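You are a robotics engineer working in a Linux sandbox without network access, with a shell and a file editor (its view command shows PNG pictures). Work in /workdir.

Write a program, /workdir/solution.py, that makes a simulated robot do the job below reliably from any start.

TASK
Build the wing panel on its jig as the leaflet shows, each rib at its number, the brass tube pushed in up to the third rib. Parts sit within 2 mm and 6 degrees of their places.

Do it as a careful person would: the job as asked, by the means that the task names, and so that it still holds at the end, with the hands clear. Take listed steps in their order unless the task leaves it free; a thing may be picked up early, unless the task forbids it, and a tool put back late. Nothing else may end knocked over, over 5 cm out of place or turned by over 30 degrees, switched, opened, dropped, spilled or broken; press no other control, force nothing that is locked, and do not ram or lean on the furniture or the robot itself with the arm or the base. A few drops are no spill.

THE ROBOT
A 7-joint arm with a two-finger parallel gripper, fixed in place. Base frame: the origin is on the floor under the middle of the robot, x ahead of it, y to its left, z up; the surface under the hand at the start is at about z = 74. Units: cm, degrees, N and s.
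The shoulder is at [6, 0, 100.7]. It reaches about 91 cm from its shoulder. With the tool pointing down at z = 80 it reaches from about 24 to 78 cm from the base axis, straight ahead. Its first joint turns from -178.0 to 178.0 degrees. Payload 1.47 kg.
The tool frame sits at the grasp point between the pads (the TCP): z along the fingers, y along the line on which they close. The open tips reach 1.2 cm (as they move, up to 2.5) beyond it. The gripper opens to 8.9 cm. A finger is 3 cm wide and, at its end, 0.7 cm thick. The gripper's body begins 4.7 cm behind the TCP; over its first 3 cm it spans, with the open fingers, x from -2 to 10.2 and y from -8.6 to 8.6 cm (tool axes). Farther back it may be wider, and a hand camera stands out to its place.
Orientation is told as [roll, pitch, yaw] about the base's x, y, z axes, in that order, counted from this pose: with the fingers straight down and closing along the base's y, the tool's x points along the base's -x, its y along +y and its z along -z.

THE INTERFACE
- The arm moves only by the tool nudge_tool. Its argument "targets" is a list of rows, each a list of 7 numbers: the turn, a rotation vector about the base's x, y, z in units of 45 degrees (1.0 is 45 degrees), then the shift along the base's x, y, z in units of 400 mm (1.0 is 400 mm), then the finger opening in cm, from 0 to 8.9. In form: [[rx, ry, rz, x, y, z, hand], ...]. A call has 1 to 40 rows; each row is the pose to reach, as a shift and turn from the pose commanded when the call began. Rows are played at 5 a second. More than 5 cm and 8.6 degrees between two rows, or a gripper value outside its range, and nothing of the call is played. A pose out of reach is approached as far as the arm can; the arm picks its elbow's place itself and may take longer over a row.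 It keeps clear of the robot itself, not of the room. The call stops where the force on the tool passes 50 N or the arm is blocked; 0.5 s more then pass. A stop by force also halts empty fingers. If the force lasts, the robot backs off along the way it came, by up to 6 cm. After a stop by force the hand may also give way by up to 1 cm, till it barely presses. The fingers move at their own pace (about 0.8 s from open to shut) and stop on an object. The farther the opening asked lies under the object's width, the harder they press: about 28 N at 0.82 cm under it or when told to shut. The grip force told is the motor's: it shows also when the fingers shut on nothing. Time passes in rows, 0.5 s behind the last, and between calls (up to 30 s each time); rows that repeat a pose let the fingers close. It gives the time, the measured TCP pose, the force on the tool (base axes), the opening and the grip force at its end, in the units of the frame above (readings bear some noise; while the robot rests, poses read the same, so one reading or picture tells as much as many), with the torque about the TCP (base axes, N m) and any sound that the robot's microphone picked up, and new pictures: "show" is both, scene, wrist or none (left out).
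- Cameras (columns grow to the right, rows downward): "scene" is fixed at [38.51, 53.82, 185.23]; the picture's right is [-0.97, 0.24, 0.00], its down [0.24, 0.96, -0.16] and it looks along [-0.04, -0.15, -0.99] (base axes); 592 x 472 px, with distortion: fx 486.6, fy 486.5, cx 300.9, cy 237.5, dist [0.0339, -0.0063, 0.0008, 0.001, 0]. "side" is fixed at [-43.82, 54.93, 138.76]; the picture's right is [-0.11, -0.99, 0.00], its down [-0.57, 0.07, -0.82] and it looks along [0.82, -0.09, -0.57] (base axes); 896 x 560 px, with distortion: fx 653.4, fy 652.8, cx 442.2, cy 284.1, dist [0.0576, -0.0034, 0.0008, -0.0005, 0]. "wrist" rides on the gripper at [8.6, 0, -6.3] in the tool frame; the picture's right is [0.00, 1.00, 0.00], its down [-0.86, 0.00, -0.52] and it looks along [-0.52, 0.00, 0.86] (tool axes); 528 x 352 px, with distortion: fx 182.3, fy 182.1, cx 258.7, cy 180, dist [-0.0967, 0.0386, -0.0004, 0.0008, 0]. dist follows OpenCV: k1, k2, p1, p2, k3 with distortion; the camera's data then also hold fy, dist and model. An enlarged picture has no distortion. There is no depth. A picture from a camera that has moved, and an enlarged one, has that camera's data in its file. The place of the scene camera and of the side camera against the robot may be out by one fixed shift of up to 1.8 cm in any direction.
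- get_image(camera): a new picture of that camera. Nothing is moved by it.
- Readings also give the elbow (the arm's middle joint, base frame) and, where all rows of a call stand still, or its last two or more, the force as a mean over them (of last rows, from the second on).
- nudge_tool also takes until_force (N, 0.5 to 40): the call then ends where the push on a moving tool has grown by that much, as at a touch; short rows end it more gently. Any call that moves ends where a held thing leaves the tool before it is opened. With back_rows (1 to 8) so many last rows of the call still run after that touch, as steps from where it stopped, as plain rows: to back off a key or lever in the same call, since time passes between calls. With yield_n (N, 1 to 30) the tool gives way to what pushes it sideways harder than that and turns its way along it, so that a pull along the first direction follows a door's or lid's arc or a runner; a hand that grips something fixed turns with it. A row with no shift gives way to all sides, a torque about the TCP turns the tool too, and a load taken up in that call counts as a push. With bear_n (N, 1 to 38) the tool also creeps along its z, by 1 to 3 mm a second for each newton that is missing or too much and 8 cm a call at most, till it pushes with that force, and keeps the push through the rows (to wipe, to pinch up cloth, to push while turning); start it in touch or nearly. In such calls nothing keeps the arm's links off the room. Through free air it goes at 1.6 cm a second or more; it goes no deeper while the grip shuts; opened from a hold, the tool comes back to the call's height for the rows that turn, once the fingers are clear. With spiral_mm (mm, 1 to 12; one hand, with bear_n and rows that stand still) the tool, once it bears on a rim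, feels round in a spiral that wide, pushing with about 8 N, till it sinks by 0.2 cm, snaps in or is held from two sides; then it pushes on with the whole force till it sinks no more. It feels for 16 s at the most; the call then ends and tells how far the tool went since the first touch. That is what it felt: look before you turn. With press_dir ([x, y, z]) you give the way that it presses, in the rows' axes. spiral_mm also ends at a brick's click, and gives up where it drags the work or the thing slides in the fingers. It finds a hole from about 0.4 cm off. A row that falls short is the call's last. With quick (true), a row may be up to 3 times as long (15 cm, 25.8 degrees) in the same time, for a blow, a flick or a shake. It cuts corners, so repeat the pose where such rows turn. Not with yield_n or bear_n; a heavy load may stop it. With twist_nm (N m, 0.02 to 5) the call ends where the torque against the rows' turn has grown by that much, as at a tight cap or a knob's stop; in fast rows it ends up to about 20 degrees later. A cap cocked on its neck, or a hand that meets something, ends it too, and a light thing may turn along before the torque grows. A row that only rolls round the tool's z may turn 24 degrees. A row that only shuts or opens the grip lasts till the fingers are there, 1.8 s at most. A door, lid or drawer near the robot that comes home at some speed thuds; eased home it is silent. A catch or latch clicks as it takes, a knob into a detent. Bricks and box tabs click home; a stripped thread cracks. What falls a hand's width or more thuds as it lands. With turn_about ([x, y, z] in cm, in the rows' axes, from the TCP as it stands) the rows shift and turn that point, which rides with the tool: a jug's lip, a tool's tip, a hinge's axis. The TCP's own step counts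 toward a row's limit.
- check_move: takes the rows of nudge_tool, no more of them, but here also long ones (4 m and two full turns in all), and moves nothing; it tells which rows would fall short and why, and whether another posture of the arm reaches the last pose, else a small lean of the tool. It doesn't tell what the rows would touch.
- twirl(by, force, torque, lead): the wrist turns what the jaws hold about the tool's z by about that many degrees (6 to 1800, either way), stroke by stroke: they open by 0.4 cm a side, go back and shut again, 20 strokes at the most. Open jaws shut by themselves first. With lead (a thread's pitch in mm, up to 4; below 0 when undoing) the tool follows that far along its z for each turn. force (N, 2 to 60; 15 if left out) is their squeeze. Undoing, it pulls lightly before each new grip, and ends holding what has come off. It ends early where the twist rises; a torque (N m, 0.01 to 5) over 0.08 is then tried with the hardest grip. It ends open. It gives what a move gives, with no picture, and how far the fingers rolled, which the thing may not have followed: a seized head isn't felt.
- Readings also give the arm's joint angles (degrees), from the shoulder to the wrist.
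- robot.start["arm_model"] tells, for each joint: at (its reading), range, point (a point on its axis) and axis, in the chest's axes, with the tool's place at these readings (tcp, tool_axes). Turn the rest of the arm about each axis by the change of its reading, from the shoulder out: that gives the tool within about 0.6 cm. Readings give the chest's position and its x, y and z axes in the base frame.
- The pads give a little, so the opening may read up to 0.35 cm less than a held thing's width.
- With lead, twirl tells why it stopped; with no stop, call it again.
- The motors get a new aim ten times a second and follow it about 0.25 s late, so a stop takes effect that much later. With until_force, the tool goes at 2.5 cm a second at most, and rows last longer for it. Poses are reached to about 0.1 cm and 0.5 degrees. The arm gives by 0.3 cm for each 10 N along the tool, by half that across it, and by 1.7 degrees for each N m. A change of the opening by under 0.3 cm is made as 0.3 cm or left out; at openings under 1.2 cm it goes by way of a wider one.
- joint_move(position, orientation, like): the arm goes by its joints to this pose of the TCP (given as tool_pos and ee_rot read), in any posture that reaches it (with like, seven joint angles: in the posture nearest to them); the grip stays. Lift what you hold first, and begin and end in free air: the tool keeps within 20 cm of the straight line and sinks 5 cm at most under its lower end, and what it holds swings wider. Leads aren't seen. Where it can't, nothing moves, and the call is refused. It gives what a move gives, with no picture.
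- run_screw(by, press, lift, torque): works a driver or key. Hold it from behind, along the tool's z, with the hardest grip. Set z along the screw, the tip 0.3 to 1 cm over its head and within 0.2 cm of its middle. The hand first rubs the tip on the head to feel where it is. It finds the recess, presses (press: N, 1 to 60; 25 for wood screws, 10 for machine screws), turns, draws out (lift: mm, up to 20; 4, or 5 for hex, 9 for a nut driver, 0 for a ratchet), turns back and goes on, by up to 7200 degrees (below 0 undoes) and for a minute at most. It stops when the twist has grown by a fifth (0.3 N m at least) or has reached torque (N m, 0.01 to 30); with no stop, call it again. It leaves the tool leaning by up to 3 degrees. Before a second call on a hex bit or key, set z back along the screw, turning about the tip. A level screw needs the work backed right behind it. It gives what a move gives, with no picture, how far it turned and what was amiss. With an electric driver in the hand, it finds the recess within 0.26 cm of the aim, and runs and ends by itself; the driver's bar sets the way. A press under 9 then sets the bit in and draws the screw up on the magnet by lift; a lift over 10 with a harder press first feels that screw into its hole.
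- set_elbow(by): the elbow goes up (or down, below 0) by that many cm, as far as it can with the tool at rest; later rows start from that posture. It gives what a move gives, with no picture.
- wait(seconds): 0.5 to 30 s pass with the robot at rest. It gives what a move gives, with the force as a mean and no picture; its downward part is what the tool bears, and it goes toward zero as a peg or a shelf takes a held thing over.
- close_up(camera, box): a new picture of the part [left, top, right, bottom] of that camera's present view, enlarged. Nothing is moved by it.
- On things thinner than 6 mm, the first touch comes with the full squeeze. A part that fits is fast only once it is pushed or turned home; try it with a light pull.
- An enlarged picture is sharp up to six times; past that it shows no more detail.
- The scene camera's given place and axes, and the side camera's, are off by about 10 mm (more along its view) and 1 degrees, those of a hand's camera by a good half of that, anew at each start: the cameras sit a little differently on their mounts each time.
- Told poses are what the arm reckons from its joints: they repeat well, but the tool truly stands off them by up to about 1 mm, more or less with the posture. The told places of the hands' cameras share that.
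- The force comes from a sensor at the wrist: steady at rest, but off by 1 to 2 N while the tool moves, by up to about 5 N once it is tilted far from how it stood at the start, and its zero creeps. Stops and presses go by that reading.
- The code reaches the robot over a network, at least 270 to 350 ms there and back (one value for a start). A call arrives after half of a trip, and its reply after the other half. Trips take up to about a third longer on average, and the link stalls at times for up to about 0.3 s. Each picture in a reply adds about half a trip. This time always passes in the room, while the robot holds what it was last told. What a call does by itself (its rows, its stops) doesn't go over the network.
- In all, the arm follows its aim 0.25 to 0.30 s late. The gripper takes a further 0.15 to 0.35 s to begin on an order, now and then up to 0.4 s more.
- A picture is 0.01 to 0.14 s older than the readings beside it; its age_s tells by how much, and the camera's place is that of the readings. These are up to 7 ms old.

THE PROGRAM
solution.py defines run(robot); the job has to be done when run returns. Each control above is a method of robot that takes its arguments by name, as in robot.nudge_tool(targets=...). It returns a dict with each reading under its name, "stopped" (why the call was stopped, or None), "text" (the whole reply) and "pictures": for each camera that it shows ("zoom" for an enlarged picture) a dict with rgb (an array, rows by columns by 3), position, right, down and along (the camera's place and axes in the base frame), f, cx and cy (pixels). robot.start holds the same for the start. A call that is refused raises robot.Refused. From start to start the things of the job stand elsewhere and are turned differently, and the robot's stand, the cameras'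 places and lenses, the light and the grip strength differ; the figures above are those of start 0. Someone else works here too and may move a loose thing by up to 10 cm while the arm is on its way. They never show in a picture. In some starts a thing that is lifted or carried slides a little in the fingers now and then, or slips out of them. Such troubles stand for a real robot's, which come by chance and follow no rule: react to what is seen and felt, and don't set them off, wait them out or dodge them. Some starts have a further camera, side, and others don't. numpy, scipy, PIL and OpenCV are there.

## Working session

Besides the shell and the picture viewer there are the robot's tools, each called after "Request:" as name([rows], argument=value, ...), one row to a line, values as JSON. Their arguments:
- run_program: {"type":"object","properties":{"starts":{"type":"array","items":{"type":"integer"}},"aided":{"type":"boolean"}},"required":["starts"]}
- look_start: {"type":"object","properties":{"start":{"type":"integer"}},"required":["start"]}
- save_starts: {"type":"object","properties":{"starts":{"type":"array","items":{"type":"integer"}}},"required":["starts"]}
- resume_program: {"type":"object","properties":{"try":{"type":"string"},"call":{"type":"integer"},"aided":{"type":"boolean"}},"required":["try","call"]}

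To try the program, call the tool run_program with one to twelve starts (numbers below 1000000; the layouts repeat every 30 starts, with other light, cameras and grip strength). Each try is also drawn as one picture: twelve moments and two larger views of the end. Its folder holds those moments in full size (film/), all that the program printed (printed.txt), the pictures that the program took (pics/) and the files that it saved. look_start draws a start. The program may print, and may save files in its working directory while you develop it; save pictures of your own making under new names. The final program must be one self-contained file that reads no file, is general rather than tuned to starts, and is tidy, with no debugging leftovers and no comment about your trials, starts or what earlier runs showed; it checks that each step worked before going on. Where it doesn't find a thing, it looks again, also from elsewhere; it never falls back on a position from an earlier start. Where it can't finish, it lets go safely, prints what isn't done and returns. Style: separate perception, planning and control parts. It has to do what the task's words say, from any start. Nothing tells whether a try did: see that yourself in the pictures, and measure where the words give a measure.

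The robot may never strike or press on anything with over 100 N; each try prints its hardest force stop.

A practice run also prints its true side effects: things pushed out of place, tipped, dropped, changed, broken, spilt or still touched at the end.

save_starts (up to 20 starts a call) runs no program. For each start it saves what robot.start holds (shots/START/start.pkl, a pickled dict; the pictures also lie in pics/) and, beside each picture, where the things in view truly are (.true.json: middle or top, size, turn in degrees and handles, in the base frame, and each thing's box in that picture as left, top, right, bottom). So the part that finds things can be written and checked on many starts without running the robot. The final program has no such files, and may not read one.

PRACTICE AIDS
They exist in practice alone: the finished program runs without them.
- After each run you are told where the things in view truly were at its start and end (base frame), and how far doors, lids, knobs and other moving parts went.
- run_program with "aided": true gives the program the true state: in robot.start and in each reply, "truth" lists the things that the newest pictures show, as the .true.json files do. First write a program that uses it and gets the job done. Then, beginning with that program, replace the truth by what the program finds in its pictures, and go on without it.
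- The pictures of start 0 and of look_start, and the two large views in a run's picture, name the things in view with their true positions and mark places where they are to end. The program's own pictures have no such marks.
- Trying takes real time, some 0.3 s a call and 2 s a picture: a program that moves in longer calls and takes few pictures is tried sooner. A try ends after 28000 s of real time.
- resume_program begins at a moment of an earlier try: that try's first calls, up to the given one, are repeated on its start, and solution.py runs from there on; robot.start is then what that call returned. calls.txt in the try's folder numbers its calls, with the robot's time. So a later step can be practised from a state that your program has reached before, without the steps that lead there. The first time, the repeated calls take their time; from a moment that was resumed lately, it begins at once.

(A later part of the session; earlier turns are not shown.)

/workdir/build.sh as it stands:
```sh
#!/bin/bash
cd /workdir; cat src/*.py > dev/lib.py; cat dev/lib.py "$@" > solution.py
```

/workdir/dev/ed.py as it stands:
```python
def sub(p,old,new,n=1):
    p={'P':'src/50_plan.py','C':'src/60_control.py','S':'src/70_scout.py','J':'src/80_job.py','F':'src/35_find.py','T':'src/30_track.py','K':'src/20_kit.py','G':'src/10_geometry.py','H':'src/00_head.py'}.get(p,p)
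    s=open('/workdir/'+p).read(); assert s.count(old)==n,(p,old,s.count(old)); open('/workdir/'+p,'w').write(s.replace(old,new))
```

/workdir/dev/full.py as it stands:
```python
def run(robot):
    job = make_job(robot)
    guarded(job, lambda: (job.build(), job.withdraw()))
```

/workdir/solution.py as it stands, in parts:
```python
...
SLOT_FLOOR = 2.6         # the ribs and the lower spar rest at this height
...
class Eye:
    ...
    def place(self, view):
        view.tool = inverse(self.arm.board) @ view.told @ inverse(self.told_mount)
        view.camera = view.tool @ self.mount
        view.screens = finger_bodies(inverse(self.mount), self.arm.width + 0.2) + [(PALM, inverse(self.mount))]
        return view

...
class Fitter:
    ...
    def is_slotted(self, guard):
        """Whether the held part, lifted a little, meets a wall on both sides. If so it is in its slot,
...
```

```bash
cd /workdir; cat dev/u10.py dev/u11.py; cat src/30_track.py
```

```text
import sys; sys.path.insert(0,'/workdir/dev')
from fv import *
import re,glob
np.set_printoptions(precision=2,suppress=True)
def data():
    for run in ('014_start1','014_start2','014_start3','014_start6','014_start9','015_start0','015_start3'):
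        get=load(run); L=open(f'/workdir/runs/{run}/debug.txt').read().split('\n'); seen={}
        for i,l in enumerate(L):
            m=re.search(r'TRUTH in hand (.*?) \[(.*?)\] tilt (\d+)',l)
            if not m: continue
            ks=[int(re.search(r'fit#(\d+)',x).group(1)) for x in L[max(0,i-4):i] if 'follow_slide' in x]
            if not ks: continue
            name=m.group(1); seen[name]=seen.get(name,0)+1
            if seen[name]>1: continue
            d=pickle.load(open(f'/workdir/runs/{run}/fits.pkl','rb'))
            if ks[0]>=len(d): continue
            d=d[ks[0]]; vs=[]
            for x in d['views']:
                v=View.__new__(View); v.__dict__.update(x); p=f"/workdir/runs/{run}/views/{x['vid']}"; v.image=(cv2.imread(p+'.png') if os.path.exists(p+'.png') else np.load(p+'.npy')).astype(np.float32)
                v.screens=[(shp(s),f) for s,f in x['screens']]; v.centre=v.centre-.5; vs.append(v)
            yield run,next(p for p in PARTS if p.name==name),vs,d['guess'],np.array(m.group(2).split(),float)
if __name__=='__main__':
    for run,part,vs,guess,true in data():
        if part.kind=='tube': continue
        across=np.abs((inverse(vs[0].tool)@guess)[1,:3])>.7
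        sp=np.r_[np.where(across,.06,.08),np.where(across,.5,.1)]
        if part.kind in RODS: sp[0]=0
        fs=[fit_shape(vs,part.shape,raised(guess,-d),sp,chains=2) for d in np.arange(0,1.7,.2)]
        print(run[2:],part.name[:9],true,' '.join('%2d'%(100*f.match) for f in fs))
from u10 import *
ims=[]
for run,part,vs,guess,true in data():
    if part.kind!='rib': continue
    normal=(inverse(vs[0].tool)@guess)[1,:3]; across=np.abs(normal)>.7
    sp=np.r_[np.where(across,.03,.04),np.where(across,.3,0)]
    sh=part.shape.detail(np.abs(unit(part.shape.strides)@normal)>.7)
    fs=[fit_shape(vs,sh,raised(guess,-d),sp,chains=2) for d in np.arange(-.8,1.7,.2)]
    print(run[2:],part.name[4:],' '.join('%2d'%(100*f.match) for f in fs),fs[4].count)
    if run=='014_start1' and part.name in('rib W1','rib W2'):
        ims+=[overlay(vs[1],[(part.shape,raised(guess,-d))],[],2,(200,700)) for d in ((0,.7,1.0) if part.name=='rib W1' else (0,))]
mont(ims,'v/m.png',4)
# ======================================================================================
# Perception: pictures and outline fitting
# ======================================================================================

class View:
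    """A picture, its lens, and its camera's pose in some frame."""

    def __init__(self, picture):
        self.image = np.asarray(picture["rgb"], np.float32)
        self.focal = np.array([picture["f"], picture.get("fy", picture["f"])])
        self.centre = np.array([picture["cx"], picture["cy"]]) - 0.5      # counted from the first pixel's middle
        self.distortion = picture.get("dist")
        self.size = np.array(self.image.shape[1::-1])
        axes = Rotation.from_matrix(np.c_[picture["right"], picture["down"], picture["along"]]).as_matrix()
        self.told = pose(picture["position"], axes)     # in the base frame, as the robot tells it
        self.camera = self.told
        self.tool = None                                # the tool's pose, for the hand's camera
        self.screens = []                               # the gripper's bodies, seen from the camera

    def pixels(self, local):
        """Pixels of points given in the camera's frame."""
        flat = local[..., :2] / np.maximum(local[..., 2:], 0.1)
        if self.distortion is not None:
            k1, k2, p1, p2, k3 = self.distortion
            x, y = np.moveaxis(np.clip(flat, -4, 4), -1, 0)
            r2 = x * x + y * y
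            gain = 1 + r2 * (k1 + r2 * (k2 + r2 * k3))
            flat = np.stack([x * gain + 2 * p1 * x * y + p2 * (r2 + 2 * x * x),
                             y * gain + p1 * (r2 + 2 * y * y) + 2 * p2 * x * y], axis=-1)
        return flat * self.focal + self.centre

    def project(self, points):
        return self.pixels(carry(inverse(self.camera), points))

    def within(self, points, border=3):
        local = carry(inverse(self.camera), points)
        pixels = self.pixels(local)
        return (local[..., 2] > 1) & ((pixels > border) & (pixels < self.size - 1 - border)).all(axis=-1)

    def sees(self, points, bodies=()):
        """Which points are in the picture and hidden neither by the gripper nor by the bodies."""
        seen = self.within(points)
        eye = self.camera[:3, 3]
        lifted = points + 0.03 * unit(eye - points)
        for shape, frame in [*bodies, *((shape, self.camera @ frame) for shape, frame in self.screens)]:
            back = inverse(frame)
            seen[seen] = ~shape.hides(carry(back, lifted[seen]), carry(back, eye))
        return seen

    def colours(self, pixels):
        grid = np.asarray(pixels, np.float32)
        return cv2.remap(self.image, grid[..., 0], grid[..., 1], cv2.INTER_LINEAR, borderMode=cv2.BORDER_REPLICATE)


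class EdgeScan:
    """Colour steps found across a shape's visible edges, in one or more views. A small motion
    has seven numbers here: three shifts, three turns, and the pixels by which the contour seems
    grown, as it does against a darker or brighter ground."""
    STEP = 0.5          # pixels between samples
    FAINT = 2.5         # colour change per pixel that counts as half an edge

    def __init__(self, views, shape, frame, bodies, spread):
        self.views = views
        picked = [self._pick(view, shape, frame, bodies) for view in views]
        self.chosen, along, outward = zip(*picked)
        self.points = [shape.points[chosen] for chosen in self.chosen]
        self.pixels, along = self._project(frame), np.vstack(along)
        self.normals, self.count = along[:, ::-1] * (1, -1), len(along)
        slopes = [self.offsets(frame @ motion(step)) * 100 for step in np.eye(6) / 100]
        self.slopes = np.c_[np.transpose(slopes), np.sign((np.vstack(outward) * self.normals).sum(axis=1))]
        if self.count:
            wanted = 2.5 * np.percentile(np.linalg.norm(self.slopes[:, :6] * spread, axis=1), 97) + 4
            self._scan(along, int(min(wanted, 90) / self.STEP))

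    @staticmethod
    def _pick(view, shape, frame, bodies):
        """Visible edge points about three pixels apart, the edges' directions in the picture,
        and for points on the contour the way out of it."""
        contour, crease = shape.outline(carry(inverse(frame), view.camera[:3, 3]))
        chosen = np.flatnonzero(contour | crease)
        chosen = chosen[view.within(carry(frame, shape.points[chosen]))]
        points, pixels = shape.points[chosen], view.project(carry(frame, shape.points[chosen]))
        along = view.project(carry(frame, points + shape.strides[chosen] / 10)) - pixels
        outward = view.project(carry(frame, points + (shape.left + shape.right)[chosen] / 100)) - pixels
        keep = np.diff(np.floor(np.cumsum(np.minimum(np.linalg.norm(along, axis=1) * 10 / 3, 1))), prepend=0) > 0
        keep[keep] = view.sees(carry(frame, points[keep]), [*bodies, (shape, frame)])
        return chosen[keep], unit(along[keep]), (outward * contour[chosen, None])[keep]

    def _project(self, frame):
        return np.vstack([view.project(carry(frame, points)) for view, points in zip(self.views, self.points)])

    def _scan(self, along, half):
        self.across = np.arange(-half, half + 1) * self.STEP
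        line = self.pixels[:, None] + self.across[:, None] * self.normals[:, None]
        cuts = np.cumsum([len(points) for points in self.points])[:-1]
        colours = np.mean([np.vstack([view.colours(part) for view, part in zip(self.views, np.split(line + k * along[:, None], cuts))
                                      if len(part)]) for k in (-2, -1, 0, 1, 2)], axis=0)
        change = ndimage.gaussian_filter1d(colours, 0.8 / self.STEP, axis=1, order=1, mode="nearest") / self.STEP
        self.contrast = np.sqrt((change ** 2).mean(axis=2))
        around = ndimage.maximum_filter1d(self.contrast, 7, axis=1)
        self.peaks = (self.contrast / (around + 1e-6)) ** 4 * around ** 2 / (around ** 2 + self.FAINT ** 2)
        self.peaks[:, [0, -1]] = 0

    def offsets(self, frame):
        """How far the edge points move, across the edges, when the shape takes that pose."""
        return ((self._project(frame) - self.pixels) * self.normals).sum(axis=1)

    def emphasis(self, spread):
        """Weights that give a say to the few edges which alone show some way of moving."""
        rows = self.slopes * spread
        leverage = (rows @ np.linalg.inv(rows.T @ rows + 9 * np.eye(7)) * rows).sum(axis=1)
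        weights = 1 + np.minimum(leverage * self.count / 7, 8)
        return weights / weights.sum()

    def support(self, offsets, blurs):
        """For rows of offsets, how near each edge point comes to a colour step."""
        levels = np.rint(np.log2(np.clip(blurs, 0.5, 16))).astype(int)
        peaks = np.zeros_like(self.peaks)
        for level in np.unique(levels):
            peaks[levels == level] = 2 ** (max(level, 0) / 2) * ndimage.gaussian_filter1d(
                self.peaks[levels == level], 2.0 ** level / self.STEP, axis=1, mode="constant")
        peaks[:, [0, -1]] = 0
        columns = np.clip((offsets - self.across[0]) / self.STEP + 0.5, 0, len(self.across) - 1).astype(np.int32)
        return peaks[np.arange(self.count), columns]

    def marks(self, expected, width):
        """The colour step next to each expected offset, and a weight for it."""
        span = np.arange(-7, 8) + np.rint((expected[:, None] - self.across[0]) / self.STEP).astype(int)
        rows, span = np.arange(self.count)[:, None], np.clip(span, 1, len(self.across) - 2)
        before, at, after = (self.contrast[rows, span + k] for k in (-1, 0, 1))
        places = self.across[span] + self.STEP * np.clip((after - before) / (2 * (2 * at - before - after) + 1e-6), -0.5, 0.5)
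        weights = self.peaks[rows, span] * (at >= np.maximum(before, after))
        best = (weights * np.exp(-0.5 * ((places - expected[:, None]) / width) ** 2)).argmax(axis=1)
        return places[rows[:, 0], best], weights[rows[:, 0], best]


@dataclass
class Fit:
    pose: np.ndarray
    match: float = 0.0          # the share of the visible edges that the pictures bear out
    count: int = 0              # the number of visible edge points


def search_motions(scan, spread, weights, chains):
    """Motions of about the given spread, in units of it, that lay the edges on colour steps."""
    dice = np.random.default_rng(0)
    rows = (scan.slopes * spread).astype(np.float32)
    stiffness = (rows.T * weights) @ rows
    best = np.zeros((chains, 7))
    sweeps = np.geomspace(max(1.0, np.sqrt(np.trace(stiffness))), 0.3, 7)
    for stage, sweep in enumerate(sweeps):
        jump = np.linalg.cholesky(np.linalg.inv(np.eye(7) / 1.5 + stiffness / sweep ** 2)).T
        trials = best[:, None] + dice.normal(size=(chains, 250, 7)) @ jump * (spread > 0)
        trials[:, 0] = best
        support = scan.support(trials.astype(np.float32) @ rows.T, 0.25 * np.linalg.norm(rows @ jump.T, axis=1))
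        scores = support @ weights - 0.003 * (trials ** 2).sum(axis=2)
        best = trials[np.arange(chains), scores.argmax(axis=1)]
    return best


def polish_motion(scan, spread, weights, start, before):
    """The nearest best motion, in units of the spread, and its match."""
    rows, step = scan.slopes * spread, start
    for width in (1.2, 0.9, 0.7, 0.7):
        marks, strength = scan.marks(rows @ step, width)
        trust = weights * scan.count * strength / (1 + ((rows @ step - marks) / (0.7 * width)) ** 2) ** 2
        step = np.linalg.solve((rows.T * trust) @ rows + 3 * np.eye(7), (rows.T * trust) @ marks - 3 * before)
    return step, weights @ (strength * np.exp(-0.5 * ((rows @ step - marks) / 0.9) ** 2))


def fit_shape(views, shape, guess, spread, bodies=(), chains=8):
    """Fits a shape's edges to the views. `spread` is how far off the guess may be: three
    shifts and three turns in the shape's own axes, zero for what is known."""
    spread, fit = np.r_[spread, 0.5], Fit(guess)
    for share, tries in ((1.0, chains), (0.25, 2), (0.0, 0)) if views else ():
        scan = EdgeScan(views, shape, fit.pose, bodies, share * spread[:6])
        if scan.count < 3:
            return Fit(guess)
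        weights = scan.emphasis(spread)
        before = np.divide(np.r_[step_of(inverse(guess) @ fit.pose), 0], spread, out=np.zeros(7), where=spread > 0)
        starts = [np.zeros(7), *(share * search_motions(scan, share * spread, weights, tries) if tries else ())]
        step, match = max((polish_motion(scan, spread, weights, start, before) for start in starts),
                          key=lambda pair: pair[1] - 0.003 * ((before + pair[0]) ** 2).sum())
        fit = Fit(fit.pose @ motion((step * spread)[:6]), match, scan.count)
    return fit


def fit_widening(views, shape, guess, spread, bodies):
    """Fits near the guess, and farther from it if that leaves many edges unexplained."""
    near = fit_shape(views, shape, guess, spread, bodies)
    far = fit_shape(views, shape, guess, 3 * np.array(spread), bodies, chains=30) if near.match < 0.7 else near
    return far if far.match > near.match + 0.04 else near


def fit_ends(views, shape, frame, bodies):
    """Slides a rod along itself until its end faces lie where the views show them."""
    ends = shape.detail(np.abs(shape.points[:, 0]) > shape.most[0] - 0.01)
    fit = fit_shape(views, ends, frame, (0.5, 0.02, 0.02, 0, 0, 0), bodies, chains=30)
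    return Fit(frame @ shift(x=(inverse(frame) @ fit.pose)[0, 3]), fit.match, fit.count)


def fit_part(views, part, guess, spread, bodies):
    """Fits a part near the guess. A rod counts as found only if its ends are."""
    if part.kind not in LONG:
        return fit_widening(views, part.shape, guess, spread, bodies)
    fit = fit_widening(views, part.shape, guess, np.r_[0, spread[1:]], bodies)
    ends = fit_ends(views, part.shape, fit.pose, bodies)
    return Fit(ends.pose, min(fit.match, ends.match + 0.15), fit.count) if ends.count else fit


def hole_offset(view, rib, tube, frame):
    """Where a rib's hole lies against the tip of the tube, which is held at that pose just before it;
    None if the view doesn't show both."""
    spread = (0, 0.12, 0.12, 0, 0, 0)
    tip = fit_shape([view], tube.shape.detail(tube.shape.points[:, 0] > tube.shape.most[0] - 0.4), frame, spread)
    rim = rib.shape.detail(np.linalg.norm(rib.shape.points[:, 1:] - TUBE_HOLE, axis=1) < 0.4)
    hole = fit_shape([view], rim, rib.seat, spread, [(tube.shape, tip.pose)])
    if min(tip.match, hole.match) < 0.3:
        return None
    return carry(hole.pose, (0, *TUBE_HOLE)) - carry(tip.pose, (tube.shape.most[0], 0, 0))


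def crossing(views, points, shares):
    """The point that agrees best with one line of sight from each view."""
    rays = [unit(point - view.camera[:3, 3]) for point, view in zip(points, views)]
    weights = [share * (np.eye(3) - 0.95 * np.outer(ray, ray)) for share, ray in zip(shares, rays)]
    return np.linalg.solve(sum(weights), sum(weight @ point for weight, point in zip(weights, points)))


def fit_apart(views, shape, guess, spread, bodies=()):
    """Fits a small shape to each view by itself, as the views' places disagree a little."""
    fits = [fit_shape([view], shape, guess, spread, bodies) for view in views]
    shares = np.array([fit.match * fit.count for fit in fits]) + 1e-6
    axes = Rotation.from_matrix([fit.pose[:3, :3] for fit in fits]).mean(shares).as_matrix()
    count = sum(fit.count for fit in fits)
    return Fit(pose(crossing(views, [fit.pose[:3, 3] for fit in fits], shares), axes), shares.sum() / max(count, 1), count)
```

```bash
cd /workdir; cat src/35_find.py; cat src/00_head.py
```

```text
# ======================================================================================
# Perception: finding things
# ======================================================================================

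def plane_grid(x0, x1, y0, y1, z, cell):
    x, y = np.meshgrid(np.arange(x0, x1, cell), np.arange(y0, y1, cell))
    return np.dstack([x, y, np.full_like(x, z)])


def is_green(colours):
    red, green, blue = np.moveaxis(colours, -1, 0)
    return (green - red > 0.1 * (green + red + 10)) & (green > 0.95 * blue)


def find_board(views):
    """The board's rough pose in the base frame, from the green of its mat."""
    grid = plane_grid(-70.0, 130.0, -130.0, 130.0, MAT_HEIGHT, 1.0)
    evidence = sum(view.within(grid) * (2.0 * is_green(view.colours(view.project(grid))) - 1) for view in views)
    patch = plane_grid(-55.0, 56.0, -55.0, 56.0, 0.0, 1.0)
    best_score, best = -np.inf, None
    for yaw in range(-180, 180, 3):
        x, y, _ = np.moveaxis(carry(turn("z", -yaw), patch), -1, 0)
        mat = (np.abs(x) < 45) & (np.abs(y) < 17) & ~((np.abs(x) < 19.5) & (y > -3.5))
        template = np.where(mat, 1.0, -0.7 * ((np.abs(x) < 49) & (np.abs(y) < 21)))
        scores = cv2.filter2D(evidence.astype(np.float32), -1, template.astype(np.float32), borderType=cv2.BORDER_CONSTANT)
        scores[grid @ turn("z", yaw)[:3, 1] < 20] = -np.inf      # the noses point to the robot's side
        cell = np.unravel_index(scores.argmax(), scores.shape)
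        if scores[cell] > best_score:
            best_score, best = scores[cell], shift(*grid[cell]) @ turn("z", yaw)
    return best


def find_jig(view, guess):
    """Fits the jig to one picture, from a guess that may be some centimetres off."""
    plate = Shape(JIG.prisms[:1], 0.5)
    fits = [fit_shape([view], plate, guess @ shift(x, y), (1.2, 1.2, 1.0, 1, 1, 2))
            for x, y in ((0, 0), (2.5, 0), (-2.5, 0), (0, 2.5), (0, -2.5))]
    fits = [fit_shape([view], JIG, fit.pose, (0.2, 0.2, 0.2, 0.5, 0.5, 0.5)) for fit in fits]
    return max(fits, key=lambda fit: fit.match)


def calibrate(sightings, mount, level):
    """The camera's true pose on the tool and the board's correction, from pairs of a view and
    the jig's pose in it. `level` is the correction of the board's height, found by touch."""
    scans = [EdgeScan([view], JIG, jig, (), np.zeros(6)) for view, jig in sightings]
    marks = [scan.marks(np.zeros(scan.count), 0.7) for scan in scans]

    def unpack(values):
        return mount @ motion(values[:6]), motion(np.r_[values[6:8], level, 0, 0, values[8]])

    def misfit(values):
        camera, board = unpack(values)
        return np.concatenate([weights * (scan.offsets(view.camera @ inverse(view.tool @ camera) @ board) - found)
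                               for (view, _), scan, (found, weights) in zip(sightings, scans, marks)])

    rough = least_squares(misfit, np.zeros(9))
    return unpack(least_squares(misfit, rough.x, loss="cauchy", f_scale=0.7).x)


def name_ribs(sightings, ribs):
    """Tells by their outlines which rib stands where. `sightings` maps a stand to its views."""
    found = {}
    for x, views in sightings.items():
        fits = [fit_shape(views, rib.shape, shift(x, STAND_LINE, STAND_FLOOR), resting_play(rib), FURNITURE)
                for rib in ribs]
        fit, rib = max(zip(fits, ribs), key=lambda pair: pair[0].match)
        if fit.match > max(0.55, found[rib].match if rib in found else 0):
            found[rib] = fit
    return {rib: fit.pose for rib, fit in found.items()}


def scan_rack(view):
    """The rods on the rack, as pairs of kind and rough pose."""
    grid = plane_grid(-10.0, 10.0, -16.4, -4.6, RACK_TOP + 0.4, 0.05)
    colours = np.median(view.colours(view.project(grid)), axis=1)
    labels, count = ndimage.label(ndimage.binary_opening(~is_green(colours), np.ones(7)))
    rods = []
    for label in range(1, count + 1):
        red, _, blue = np.median(colours[labels == label], axis=0)
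        kind, side = ("spar", 0.6) if red > 1.3 * blue and red > 90 else ("stringer", 0.5)
        rods.append((kind, shift(0, grid[labels == label, 0, 1].mean(), RACK_TOP + side / 2)))
    return rods


def ground_points(view):
    """Where the line of sight through every second pixel of an enlarged picture meets the ground."""
    u, v = np.meshgrid(np.arange(0, view.size[0], 2), np.arange(0, view.size[1], 2))
    rays = np.dstack([(np.dstack([u, v]) - view.centre) / view.focal, np.ones(u.shape)]) @ view.camera[:3, :3].T
    eye = view.camera[:3, 3]
    hits = [eye + rays * (level - eye[2]) / np.minimum(rays[..., 2:], -0.05) for level in (TABLE_Z, 0.0, JIG_TOP)]
    points, levels = hits[0], np.full(u.shape, TABLE_Z)
    for hit, level in zip(hits[1:], (0.0, JIG_TOP)):
        there = ground_height(hit[..., 0], hit[..., 1]) == level
        points[there], levels[there] = hit[there], level
    return points, levels


def likeness(view, kind, bodies):
    """For every second pixel: 1 where it may show a part of that kind, below 0 where it
    shows something else, and 0 where a known body is in the way."""
    points, levels = ground_points(view)
    free = view.sees(points.reshape(-1, 3), bodies).reshape(levels.shape)
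    off_board = (np.abs(points[..., :2]) - BOARD.most[:2]).max(axis=2)
    free &= (np.abs(off_board - 0.4) > 0.8) & (points[..., 0] < BENCH_END) & (points[..., 1] > TABLE.least[1])
    scale = view.focal[0] / 2 / np.median(np.linalg.norm(points - view.camera[:3, 3], axis=2))      # cells in a cm
    free = ndimage.binary_erosion(free, iterations=1 + int(0.1 * scale), border_value=1)
    colours = cv2.GaussianBlur(view.image, (0, 0), 0.8)[::2, ::2]
    red, green, blue = np.moveaxis(colours, -1, 0)
    foreign = (levels == 0) & ~is_green(colours)
    warmth = np.log((red + 12) / (blue + 12))
    for level in (TABLE_Z, JIG_TOP):
        here = free & (levels == level)
        if here.any():
            change = np.log((colours + 12) / (np.median(colours[here], axis=0) + 12))
            tinted, dark = np.ptp(change, axis=2) > 0.2, change.mean(axis=2) < -0.5
            foreign |= here & (tinted | dark & (level == TABLE_Z or kind == "stringer"))
    if kind == "servo":
        values = np.where(warmth < -0.3, 1.0, 0.2)
    elif kind == "stringer":
        values = np.where((warmth < 0.25) & (colours.max(axis=2) < 130), 1.0, -0.3)
    else:
        values = np.where(warmth > 0.15, 1.0, -0.3)
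    values = np.where(foreign, values, np.where((levels == TABLE_Z) & (kind in WOODEN), -0.05, -1.0)) * free
    broad = cv2.morphologyEx(np.uint8(values > 0), cv2.MORPH_OPEN, np.ones((int(4 * scale),) * 2, np.uint8))
    return cv2.GaussianBlur(np.where(broad, -0.3, values), (0, 0), 0.6)


class Silhouettes:
    """Finds rough poses at which a part covers what looks like it in all views."""

    def __init__(self, views, part, bodies):
        self.views, self.part = views, part
        self.maps = [likeness(view, part.kind, bodies) for view in views]
        self.dice = np.random.default_rng(0)
        shape = part.shape
        self.size, self.middle = shape.most - shape.least, (shape.most + shape.least) / 2
        strewn = shape.least + self.size * self.dice.random((400, 3))
        self.inner = strewn[shape.contains(strewn)][:70] - self.middle

    def votes(self, points):
        """Each view's word on each point."""
        sunk = points[..., 2] < ground_height(points[..., 0], points[..., 1]) - 0.15
        for view, values in zip(self.views, self.maps):
            cells = np.rint(view.project(points) / 2).astype(int)
            inside = ((cells >= 0) & (cells < values.shape[::-1])).all(axis=-1)
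            cells[~inside] = 0
            yield np.where(sunk, -1.0, values[cells[..., 1], cells[..., 0]] * inside)

    def agreement(self, frame):
        return np.mean(list(self.votes(carry(frame, self.inner + self.middle))))

    def _scores(self, places, axes):
        points = places[:, None] + self.inner @ axes.transpose(0, 2, 1)
        faces = self.size.min() / self.size
        areas = [np.abs(np.einsum("nij,ni->nj", axes, unit(view.camera[:3, 3] - places))) @ faces for view in self.views]
        cover = np.mean([area * votes.mean(axis=1) for area, votes in zip(areas, self.votes(points))], axis=0)
        return cover - 0.01 * places[:, 2]

    def _seeds(self, cells, count):
        """Poses that lay the part's long side through two of the cells, or through one."""
        first, second = cells[self.dice.integers(len(cells), size=(2, count))]
        apart = np.linalg.norm(second - first, axis=1, keepdims=True)
        paired = (apart > 0.15 * self.size.max()) & (apart < self.size.max())
        along = unit(np.where(paired, second - first, self.dice.normal(size=(count, 3)) * (1, 1, 0.3)))
        across = unit(np.cross(along, self.dice.normal(size=(count, 3))))
        axes = np.roll(np.stack([along, across, np.cross(along, across)], axis=2), self.size.argmax(), axis=2)
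        return np.where(paired, (first + second) / 2, first) + along * self.dice.normal(size=(count, 1)) * self.size.max() / 8, axes

    def poses(self, avoided=()):
        """Unlike poses, the best first, away from the avoided places."""
        cells = np.vstack([plane_grid(-BENCH_END, BENCH_END, -18.5, 24.0, z, 0.3).reshape(-1, 3) for z in np.arange(-1.3, 7, 0.4)])
        cells = cells[self.views[0].within(cells) | self.views[-1].within(cells)]
        values = np.mean(list(self.votes(cells)), axis=0)
        for place in avoided:
            values[np.linalg.norm(cells[:, :2] - place[:2], axis=1) < 3] = 0
        if values.max(initial=0) < 0.25:
            return []
        places, axes = self._seeds(cells[values > 0.65 * values.max()], 6000)
        chosen = np.argsort(-self._scores(places, axes))[:80]
        places, axes = places[chosen], axes[chosen]
        shifts = 0.3 + self.size / 25
        turns = np.minimum(30, 40 / np.sqrt((self.size ** 2).sum() - self.size ** 2))
        for scale in np.geomspace(1.5, 0.12, 14):
            steps = self.dice.normal(size=(len(places), 30, 6)) * np.r_[shifts, turns] * scale
            steps[:, 0] = 0
            places = (places[:, None] + steps[..., :3] @ axes.transpose(0, 2, 1)).reshape(-1, 3)
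            axes = np.repeat(axes, 30, axis=0) @ Rotation.from_rotvec(steps[..., 3:].reshape(-1, 3), degrees=True).as_matrix()
            scores = self._scores(places, axes)
            chosen = scores.reshape(-1, 30).argmax(axis=1) + np.arange(0, len(places), 30)
            places, axes, scores = places[chosen], axes[chosen], scores[chosen]
        found = []
        for k in np.argsort(-scores):
            frame = nearest_twin(self.part, pose(places[k], axes[k]) @ shift(*-self.middle))
            if scores[k] > 0.08 and all(np.abs(carry(frame - other, self.part.shape.corners)).max() > 0.7 for other in found):
                found.append(frame)
        return found


def slope_maps(view, border):
    """For eight directions, how near every second pixel lies to a colour step across that direction."""
    smooth = cv2.GaussianBlur(view.image, (0, 0), 1.0)
    across, down = (cv2.Sobel(smooth, cv2.CV_32F, *order, scale=1 / 8) for order in ((1, 0), (0, 1)))
    whole = (across ** 2 + down ** 2).mean(axis=2)
    maps = []
    for angle in np.arange(8) * np.pi / 8:
        power = ((np.cos(angle) * across + np.sin(angle) * down) ** 2).mean(axis=2)
        edge = (power / (whole + EdgeScan.FAINT ** 2)) ** 3
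        maps.append(np.pad(cv2.GaussianBlur(edge.astype(np.float32), (0, 0), 2.5)[::2, ::2], border))
    return np.array(maps)


def slide_outline(view, maps, shape, guess, reach):
    """Slides a small shape's edges over the picture, by up to `reach` cells of its slope maps.
    Returns the best score, and where the shape's origin then is."""
    eye = carry(inverse(guess), view.camera[:3, 3])
    chosen = np.flatnonzero(np.any(shape.outline(eye), axis=0))
    chosen = chosen[::1 + len(chosen) // 160]
    points = shape.points[chosen]
    chosen = chosen[~shape.hides(points + 0.03 * unit(eye - points), eye)]
    pixels = view.project(carry(guess, shape.points[chosen]))
    along = view.project(carry(guess, shape.points[chosen] + shape.strides[chosen])) - pixels
    sector = np.rint(np.arctan2(-along[:, 0], along[:, 1]) * 8 / np.pi).astype(int) % 8
    u, v = np.rint(np.clip(pixels, 0, view.size - 2) / 2).astype(int).T + reach
    down, across = np.mgrid[-reach:reach:2, -reach:reach:2].reshape(2, -1)
    cells = np.ravel_multi_index((sector, v, u), maps.shape) + (down * maps.shape[2] + across)[:, None]
    scores = maps.ravel()[cells].mean(axis=1)
    best = scores.argmax()
    depth = carry(inverse(view.camera), guess[:3, 3])[2]
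    return scores[best], guess[:3, 3] + view.camera[:3, :2] @ (across[best], down[best]) * 2 * depth / view.focal[0]


def best_turning(views, shape, place, turnings, bodies, reach=50):
    """The best fit of a small shape that lies near the place, turned about as one of the turnings."""
    maps = [slope_maps(view, reach) for view in views]
    ranked = []
    for axes in turnings:
        resting = ground_height(*place[:2]) - carry(axes, shape.points)[:, 2].min()
        guess = shift(*place[:2], resting if place[2] < resting + 1.6 else place[2]) @ axes
        scores, points = zip(*(slide_outline(view, slopes, shape, guess, reach) for view, slopes in zip(views, maps)))
        ranked.append((sum(scores), shift(*crossing(views, points, np.square(scores) + 1e-6)) @ axes))
    ranked.sort(key=lambda pair: -pair[0])
    spread = np.array((0.2, 0.2, 0.2, 7, 7, 7))
    fits = [fit_apart(views, shape, guess, spread, bodies) for _, guess in ranked[:10]]
    best = max(fits, key=lambda fit: (fit.match - 0.3) * np.sqrt(fit.count))
    return fit_apart(views, shape, best.pose, spread / 2, bodies)


def turnings(part, leaning):
    """The ways in which a small part can lie: on one of its sides, or else leaning."""
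    leans = [turn("x", angle) for angle in (-36, -18, 18, 36)] + [turn("y", angle) for angle in (-72, -54, -36, -18, 18, 36, 54, 72)]
    yaws = np.arange(0, 360 if part.kind == "servo" else 180, 10)
    return [turn("z", yaw) @ lean @ turn("x", roll)
            for yaw in yaws for lean in (leans if leaning else [np.eye(4)]) for roll in (0, 90, -90, 180)]


def resting_play(part):
    """How far a part may be from where it is kept or was laid down."""
    plays = {"rib": (0.08, 0.6, 0.05, 0.3, 0.3, 0.3), "tube": (0.6, 0.1, 0.04, 0, 0.2, 0.5)}
    return plays.get(part.kind, (0.4, 0.15, 0.04, 0, 0.1, 0.7) if part.kind in RODS else (0.3, 0.3, 0.1, 1, 1, 5))


def locate(views, part, guess, bodies):
    """A part's pose in close views of where it is thought to be, or None."""
    silhouettes = Silhouettes(views, part, bodies)

    def worth(fit):
        return fit.match + 0.4 * silhouettes.agreement(fit.pose)

    def fits():
        near = fit_part(views, part, guess, resting_play(part), bodies)
        if part.kind in SMALL:          # these look much the same upside down, so all turnings are tried
            place = [*silhouettes.poses(), guess][0][:3, 3]
            for leaning in (False, True):
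                yield max(near, best_turning(views, part.shape, place, turnings(part, leaning), bodies), key=worth)
            return
        yield near
        spread = np.r_[0.3, 0.3, 0.3, np.minimum(10, 20 / lever_arms(part.shape))]
        spread[3] *= part.kind == "rib"
        if tries := [fit_shape(views, part.shape, frame, spread, bodies, chains=12) for frame in silhouettes.poses()[:14]]:
            yield fit_part(views, part, max(tries, key=worth).pose, spread / 2, bodies)

    best = Fit(guess)
    for fit in fits():
        best = max(best, fit, key=worth)
        if best.match > 0.55 and worth(best) > 0.8:
            break
    return grounded(part, nearest_twin(part, best.pose)) if best.match > 0.4 and worth(best) > 0.6 else None


def grounded(part, frame):
    """The pose raised out of the furniture, if it dips into it a little."""
    frames = [shift(z=height) @ frame for height in np.arange(0, 0.4, 0.05)]
    return next((frame for frame in frames if clearance([(part.shape, frame)], FURNITURE, 0.1) > -0.06), frames[0])


class Eye:
    """Takes the hand camera's pictures and places them in the board's frame."""

    def __init__(self, robot, arm):
        self.robot, self.arm = robot, arm
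        self.lens = View(robot.start["pictures"]["wrist"])
        self.told_mount = inverse(arm.home) @ self.lens.told
        self.mount = self.told_mount

    def place(self, view):
        view.tool = inverse(self.arm.board) @ view.told @ inverse(self.told_mount)
        view.camera = view.tool @ self.mount
        view.screens = finger_bodies(inverse(self.mount), self.arm.width + 0.2) + [(PALM, inverse(self.mount))]
        return view

    def wide(self):
        return self.place(View(self.robot.get_image(camera="wrist")["pictures"]["wrist"]))

    def close(self, points, margin=0.8):
        """An enlarged picture of the points."""
        self.lens.camera = self.arm.tool @ self.mount
        points = np.atleast_2d(points)
        points = np.vstack([points + margin * side * axis for axis in np.eye(3) for side in (-1, 1)])
        pixels = self.lens.project(points[self.lens.within(points, 0)])
        if not len(pixels):
            return self.wide()
        middle = (pixels.min(axis=0) + pixels.max(axis=0)) / 2
        half = self.lens.size / 2 * np.clip((np.ptp(pixels, axis=0) / self.lens.size).max(), 1 / 6, 1)
        middle = np.clip(middle, half, self.lens.size - half)
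        box = [int(round(value)) for value in (*(middle - half), *(middle + half))]
        return self.place(View(self.robot.close_up(camera="wrist", box=box)["pictures"]["zoom"]))


"""Builds the wing panel on its jig.

The order is the leaflet's: lower spar, ribs W1 to W8, servo mount, servo, stringers and
upper spar, joiner tube. Every part is found in the hand camera's pictures by fitting its
outline, is measured again in the fingers together with the jig, is set down by feel and is
checked where it sits.

Lengths are in cm and angles in degrees. Poses are 4 x 4 matrices, in the board's frame
unless named otherwise: x along the span from W1 to W8, y from the ribs' noses to their
tails, z up from the green mat.
"""
import contextlib
import copy
import itertools
from collections import Counter
from dataclasses import dataclass, replace

import cv2
import numpy as np
from scipy import ndimage
from scipy.optimize import least_squares
from scipy.spatial.transform import Rotation


class Trouble(Exception):
    """A step did not work out."""


class Slip(Trouble):
    """What was held has left the fingers."""
```

```bash
cd /workdir; ./build.sh dev/hook.py dev/full.py; time python3 dev/u10.py 2>&1 | grep -v rib | head -50
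```

```text
4_start1 servo mou [ 0.08 -0.18  0.  ] 60 60 26 26 26 24 21 12 15
4_start1 servo [ 0.13 -0.1   0.06] 56 53 27 28 25 23 28 29 30
4_start2 servo mou [-0.07  0.04  0.1 ] 67 67 46 36 37 35 28 25 28
4_start2 servo [ 0.03  0.08 -0.06] 47 45 19 13 15 14 13 14 13
4_start3 servo mou [-0.16 -0.07  0.1 ] 60 61 57 34 29 20 15 19 18
4_start3 servo [ 0.02 -0.15 -0.03] 39 35 25 27 29 28 31 30 29
4_start9 servo mou [ 0.05  0.07 -0.02] 73 73 34 32 26 27 24 21 19
4_start9 servo [-0.11  0.1  -0.06] 45 42 32 29 29 30 29 29 28
real	0m15.205s
user	0m14.610s
sys	0m0.368s
```

```bash
cd /workdir; ls runs/024_start67 | grep -v cp_; cat dev/stat.py | head -40; cat dev/ed.py; tail -c 1500 runs/024_start67/printed.txt
```

```text
calls.txt
cps.txt
debug.txt
film
film.png
fits.pkl
pics
printed.txt
solution.py
views
import re,sys,glob,numpy as np
num=lambda s:np.array([float(x) for x in s.split()])
for run in sys.argv[1:]:
    L=open(f'runs/{run}/debug.txt').read().split('\n'); cur=None; rows=[]
    for l in L:
        if ' MOVE ' in l:
            cur=dict(name=re.search(r'MOVE (.*?) (seat|to)',l).group(1),seat='seat from' in l,t=[],d=None); rows.append(cur)
        if cur is None: continue
        m=re.search(r'fit_widening .* d \[(.*?)\]',l)
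        if m and 'sighted' not in cur: cur['d']=num(m.group(1))
        m=re.search(r'TRUTH (sighted|gripped|in hand|inspected \w+) ?(\(lost\) )?(.*?) \[(.*?)\]',l)
        if m and m.group(3)==cur['name']: cur.setdefault(m.group(1).split()[0],num(m.group(4)))
        m=re.search(r'TOUCH at .* togo \[(.*?)\] f \[(.*?)\]',l)
        if m: cur['t'].append((num(m.group(1))[2]+1,num(m.group(2))))
        m=re.search(r'jig_offset JIG d \[(.*?)\]',l)
        if m: cur.setdefault('jo',num(m.group(1)))
    print(run)
    for r in rows:
        if not r['seat'] or 'sighted' not in r: continue
        f=lambda k,i=1:f"{r[k][i]:+.2f}" if k in r and r[k] is not None else '  -  '
        print(f"  {r['name'][:12]:12s} y: survey {r['sighted'][1]+r['d'][1]:+.2f} sight {f('sighted')} grip {f('gripped')} hand {f('in')} insp {f('inspected')} jo {f('jo')} | x: sight {f('sighted',0)} hand {f('in',0)} insp {f('inspected',0)} |",*[f"{-t:.2f}({q[0]:+.1f},{q[1]:+.1f})" for t,q in r['t'][:3]])
def sub(p,old,new,n=1):
    p={'P':'src/50_plan.py','C':'src/60_control.py','S':'src/70_scout.py','J':'src/80_job.py','F':'src/35_find.py','T':'src/30_track.py','K':'src/20_kit.py','G':'src/10_geometry.py','H':'src/00_head.py'}.get(p,p)
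    s=open('/workdir/'+p).read(); assert s.count(old)==n,(p,old,s.count(old)); open('/workdir/'+p,'w').write(s.replace(old,new))
undone: []
```

```bash
cd /workdir/dev; python3 - <<'E'
from ed import sub
sub('J','''MOST_SLIDE = 1.1        # a part may have slid down this far in the fingers
''','''# A part that is stopped less far over its seat than this can't be resting on a rim.
UNDER_RIM = {"rib": 0.33, "mount": 0.55, "servo": 1.1, "spar": 0.33, "stringer": 0.33, "tube": 0.33}
MOST_SLIDE = 1.1        # a part may have slid down this far in the fingers
''')
sub('J','''        felt, height = [], run_up + MOST_SLIDE
''','''        felt, height = [], run_up + MOST_SLIDE
        has_firm_walls = place[2, 3] < SLOT_FLOOR + 0.5
''')
sub('J','''            if short < 0.33 or (is_deepest and self.is_slotted(guard)):''','''            if short < UNDER_RIM[self.pilot.held.kind] or (has_firm_walls and is_deepest and self.is_slotted(guard)):''')
sub('H','''outline, is measured again in the fingers together with the jig, is set down by feel and is
checked where it sits.''','''outline, is carried to its place as the camera sees the jig from there, is set down by feel
and is checked where it sits.''')
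E
cd ..; grep -n "copy\." src/*.py | head -3; ./build.sh dev/hook.py dev/full.py; python3 -c "import ast;ast.parse(open('solution.py').read())"; nproc
```

```text
src/10_geometry.py:179:        result = copy.copy(self)
2
```

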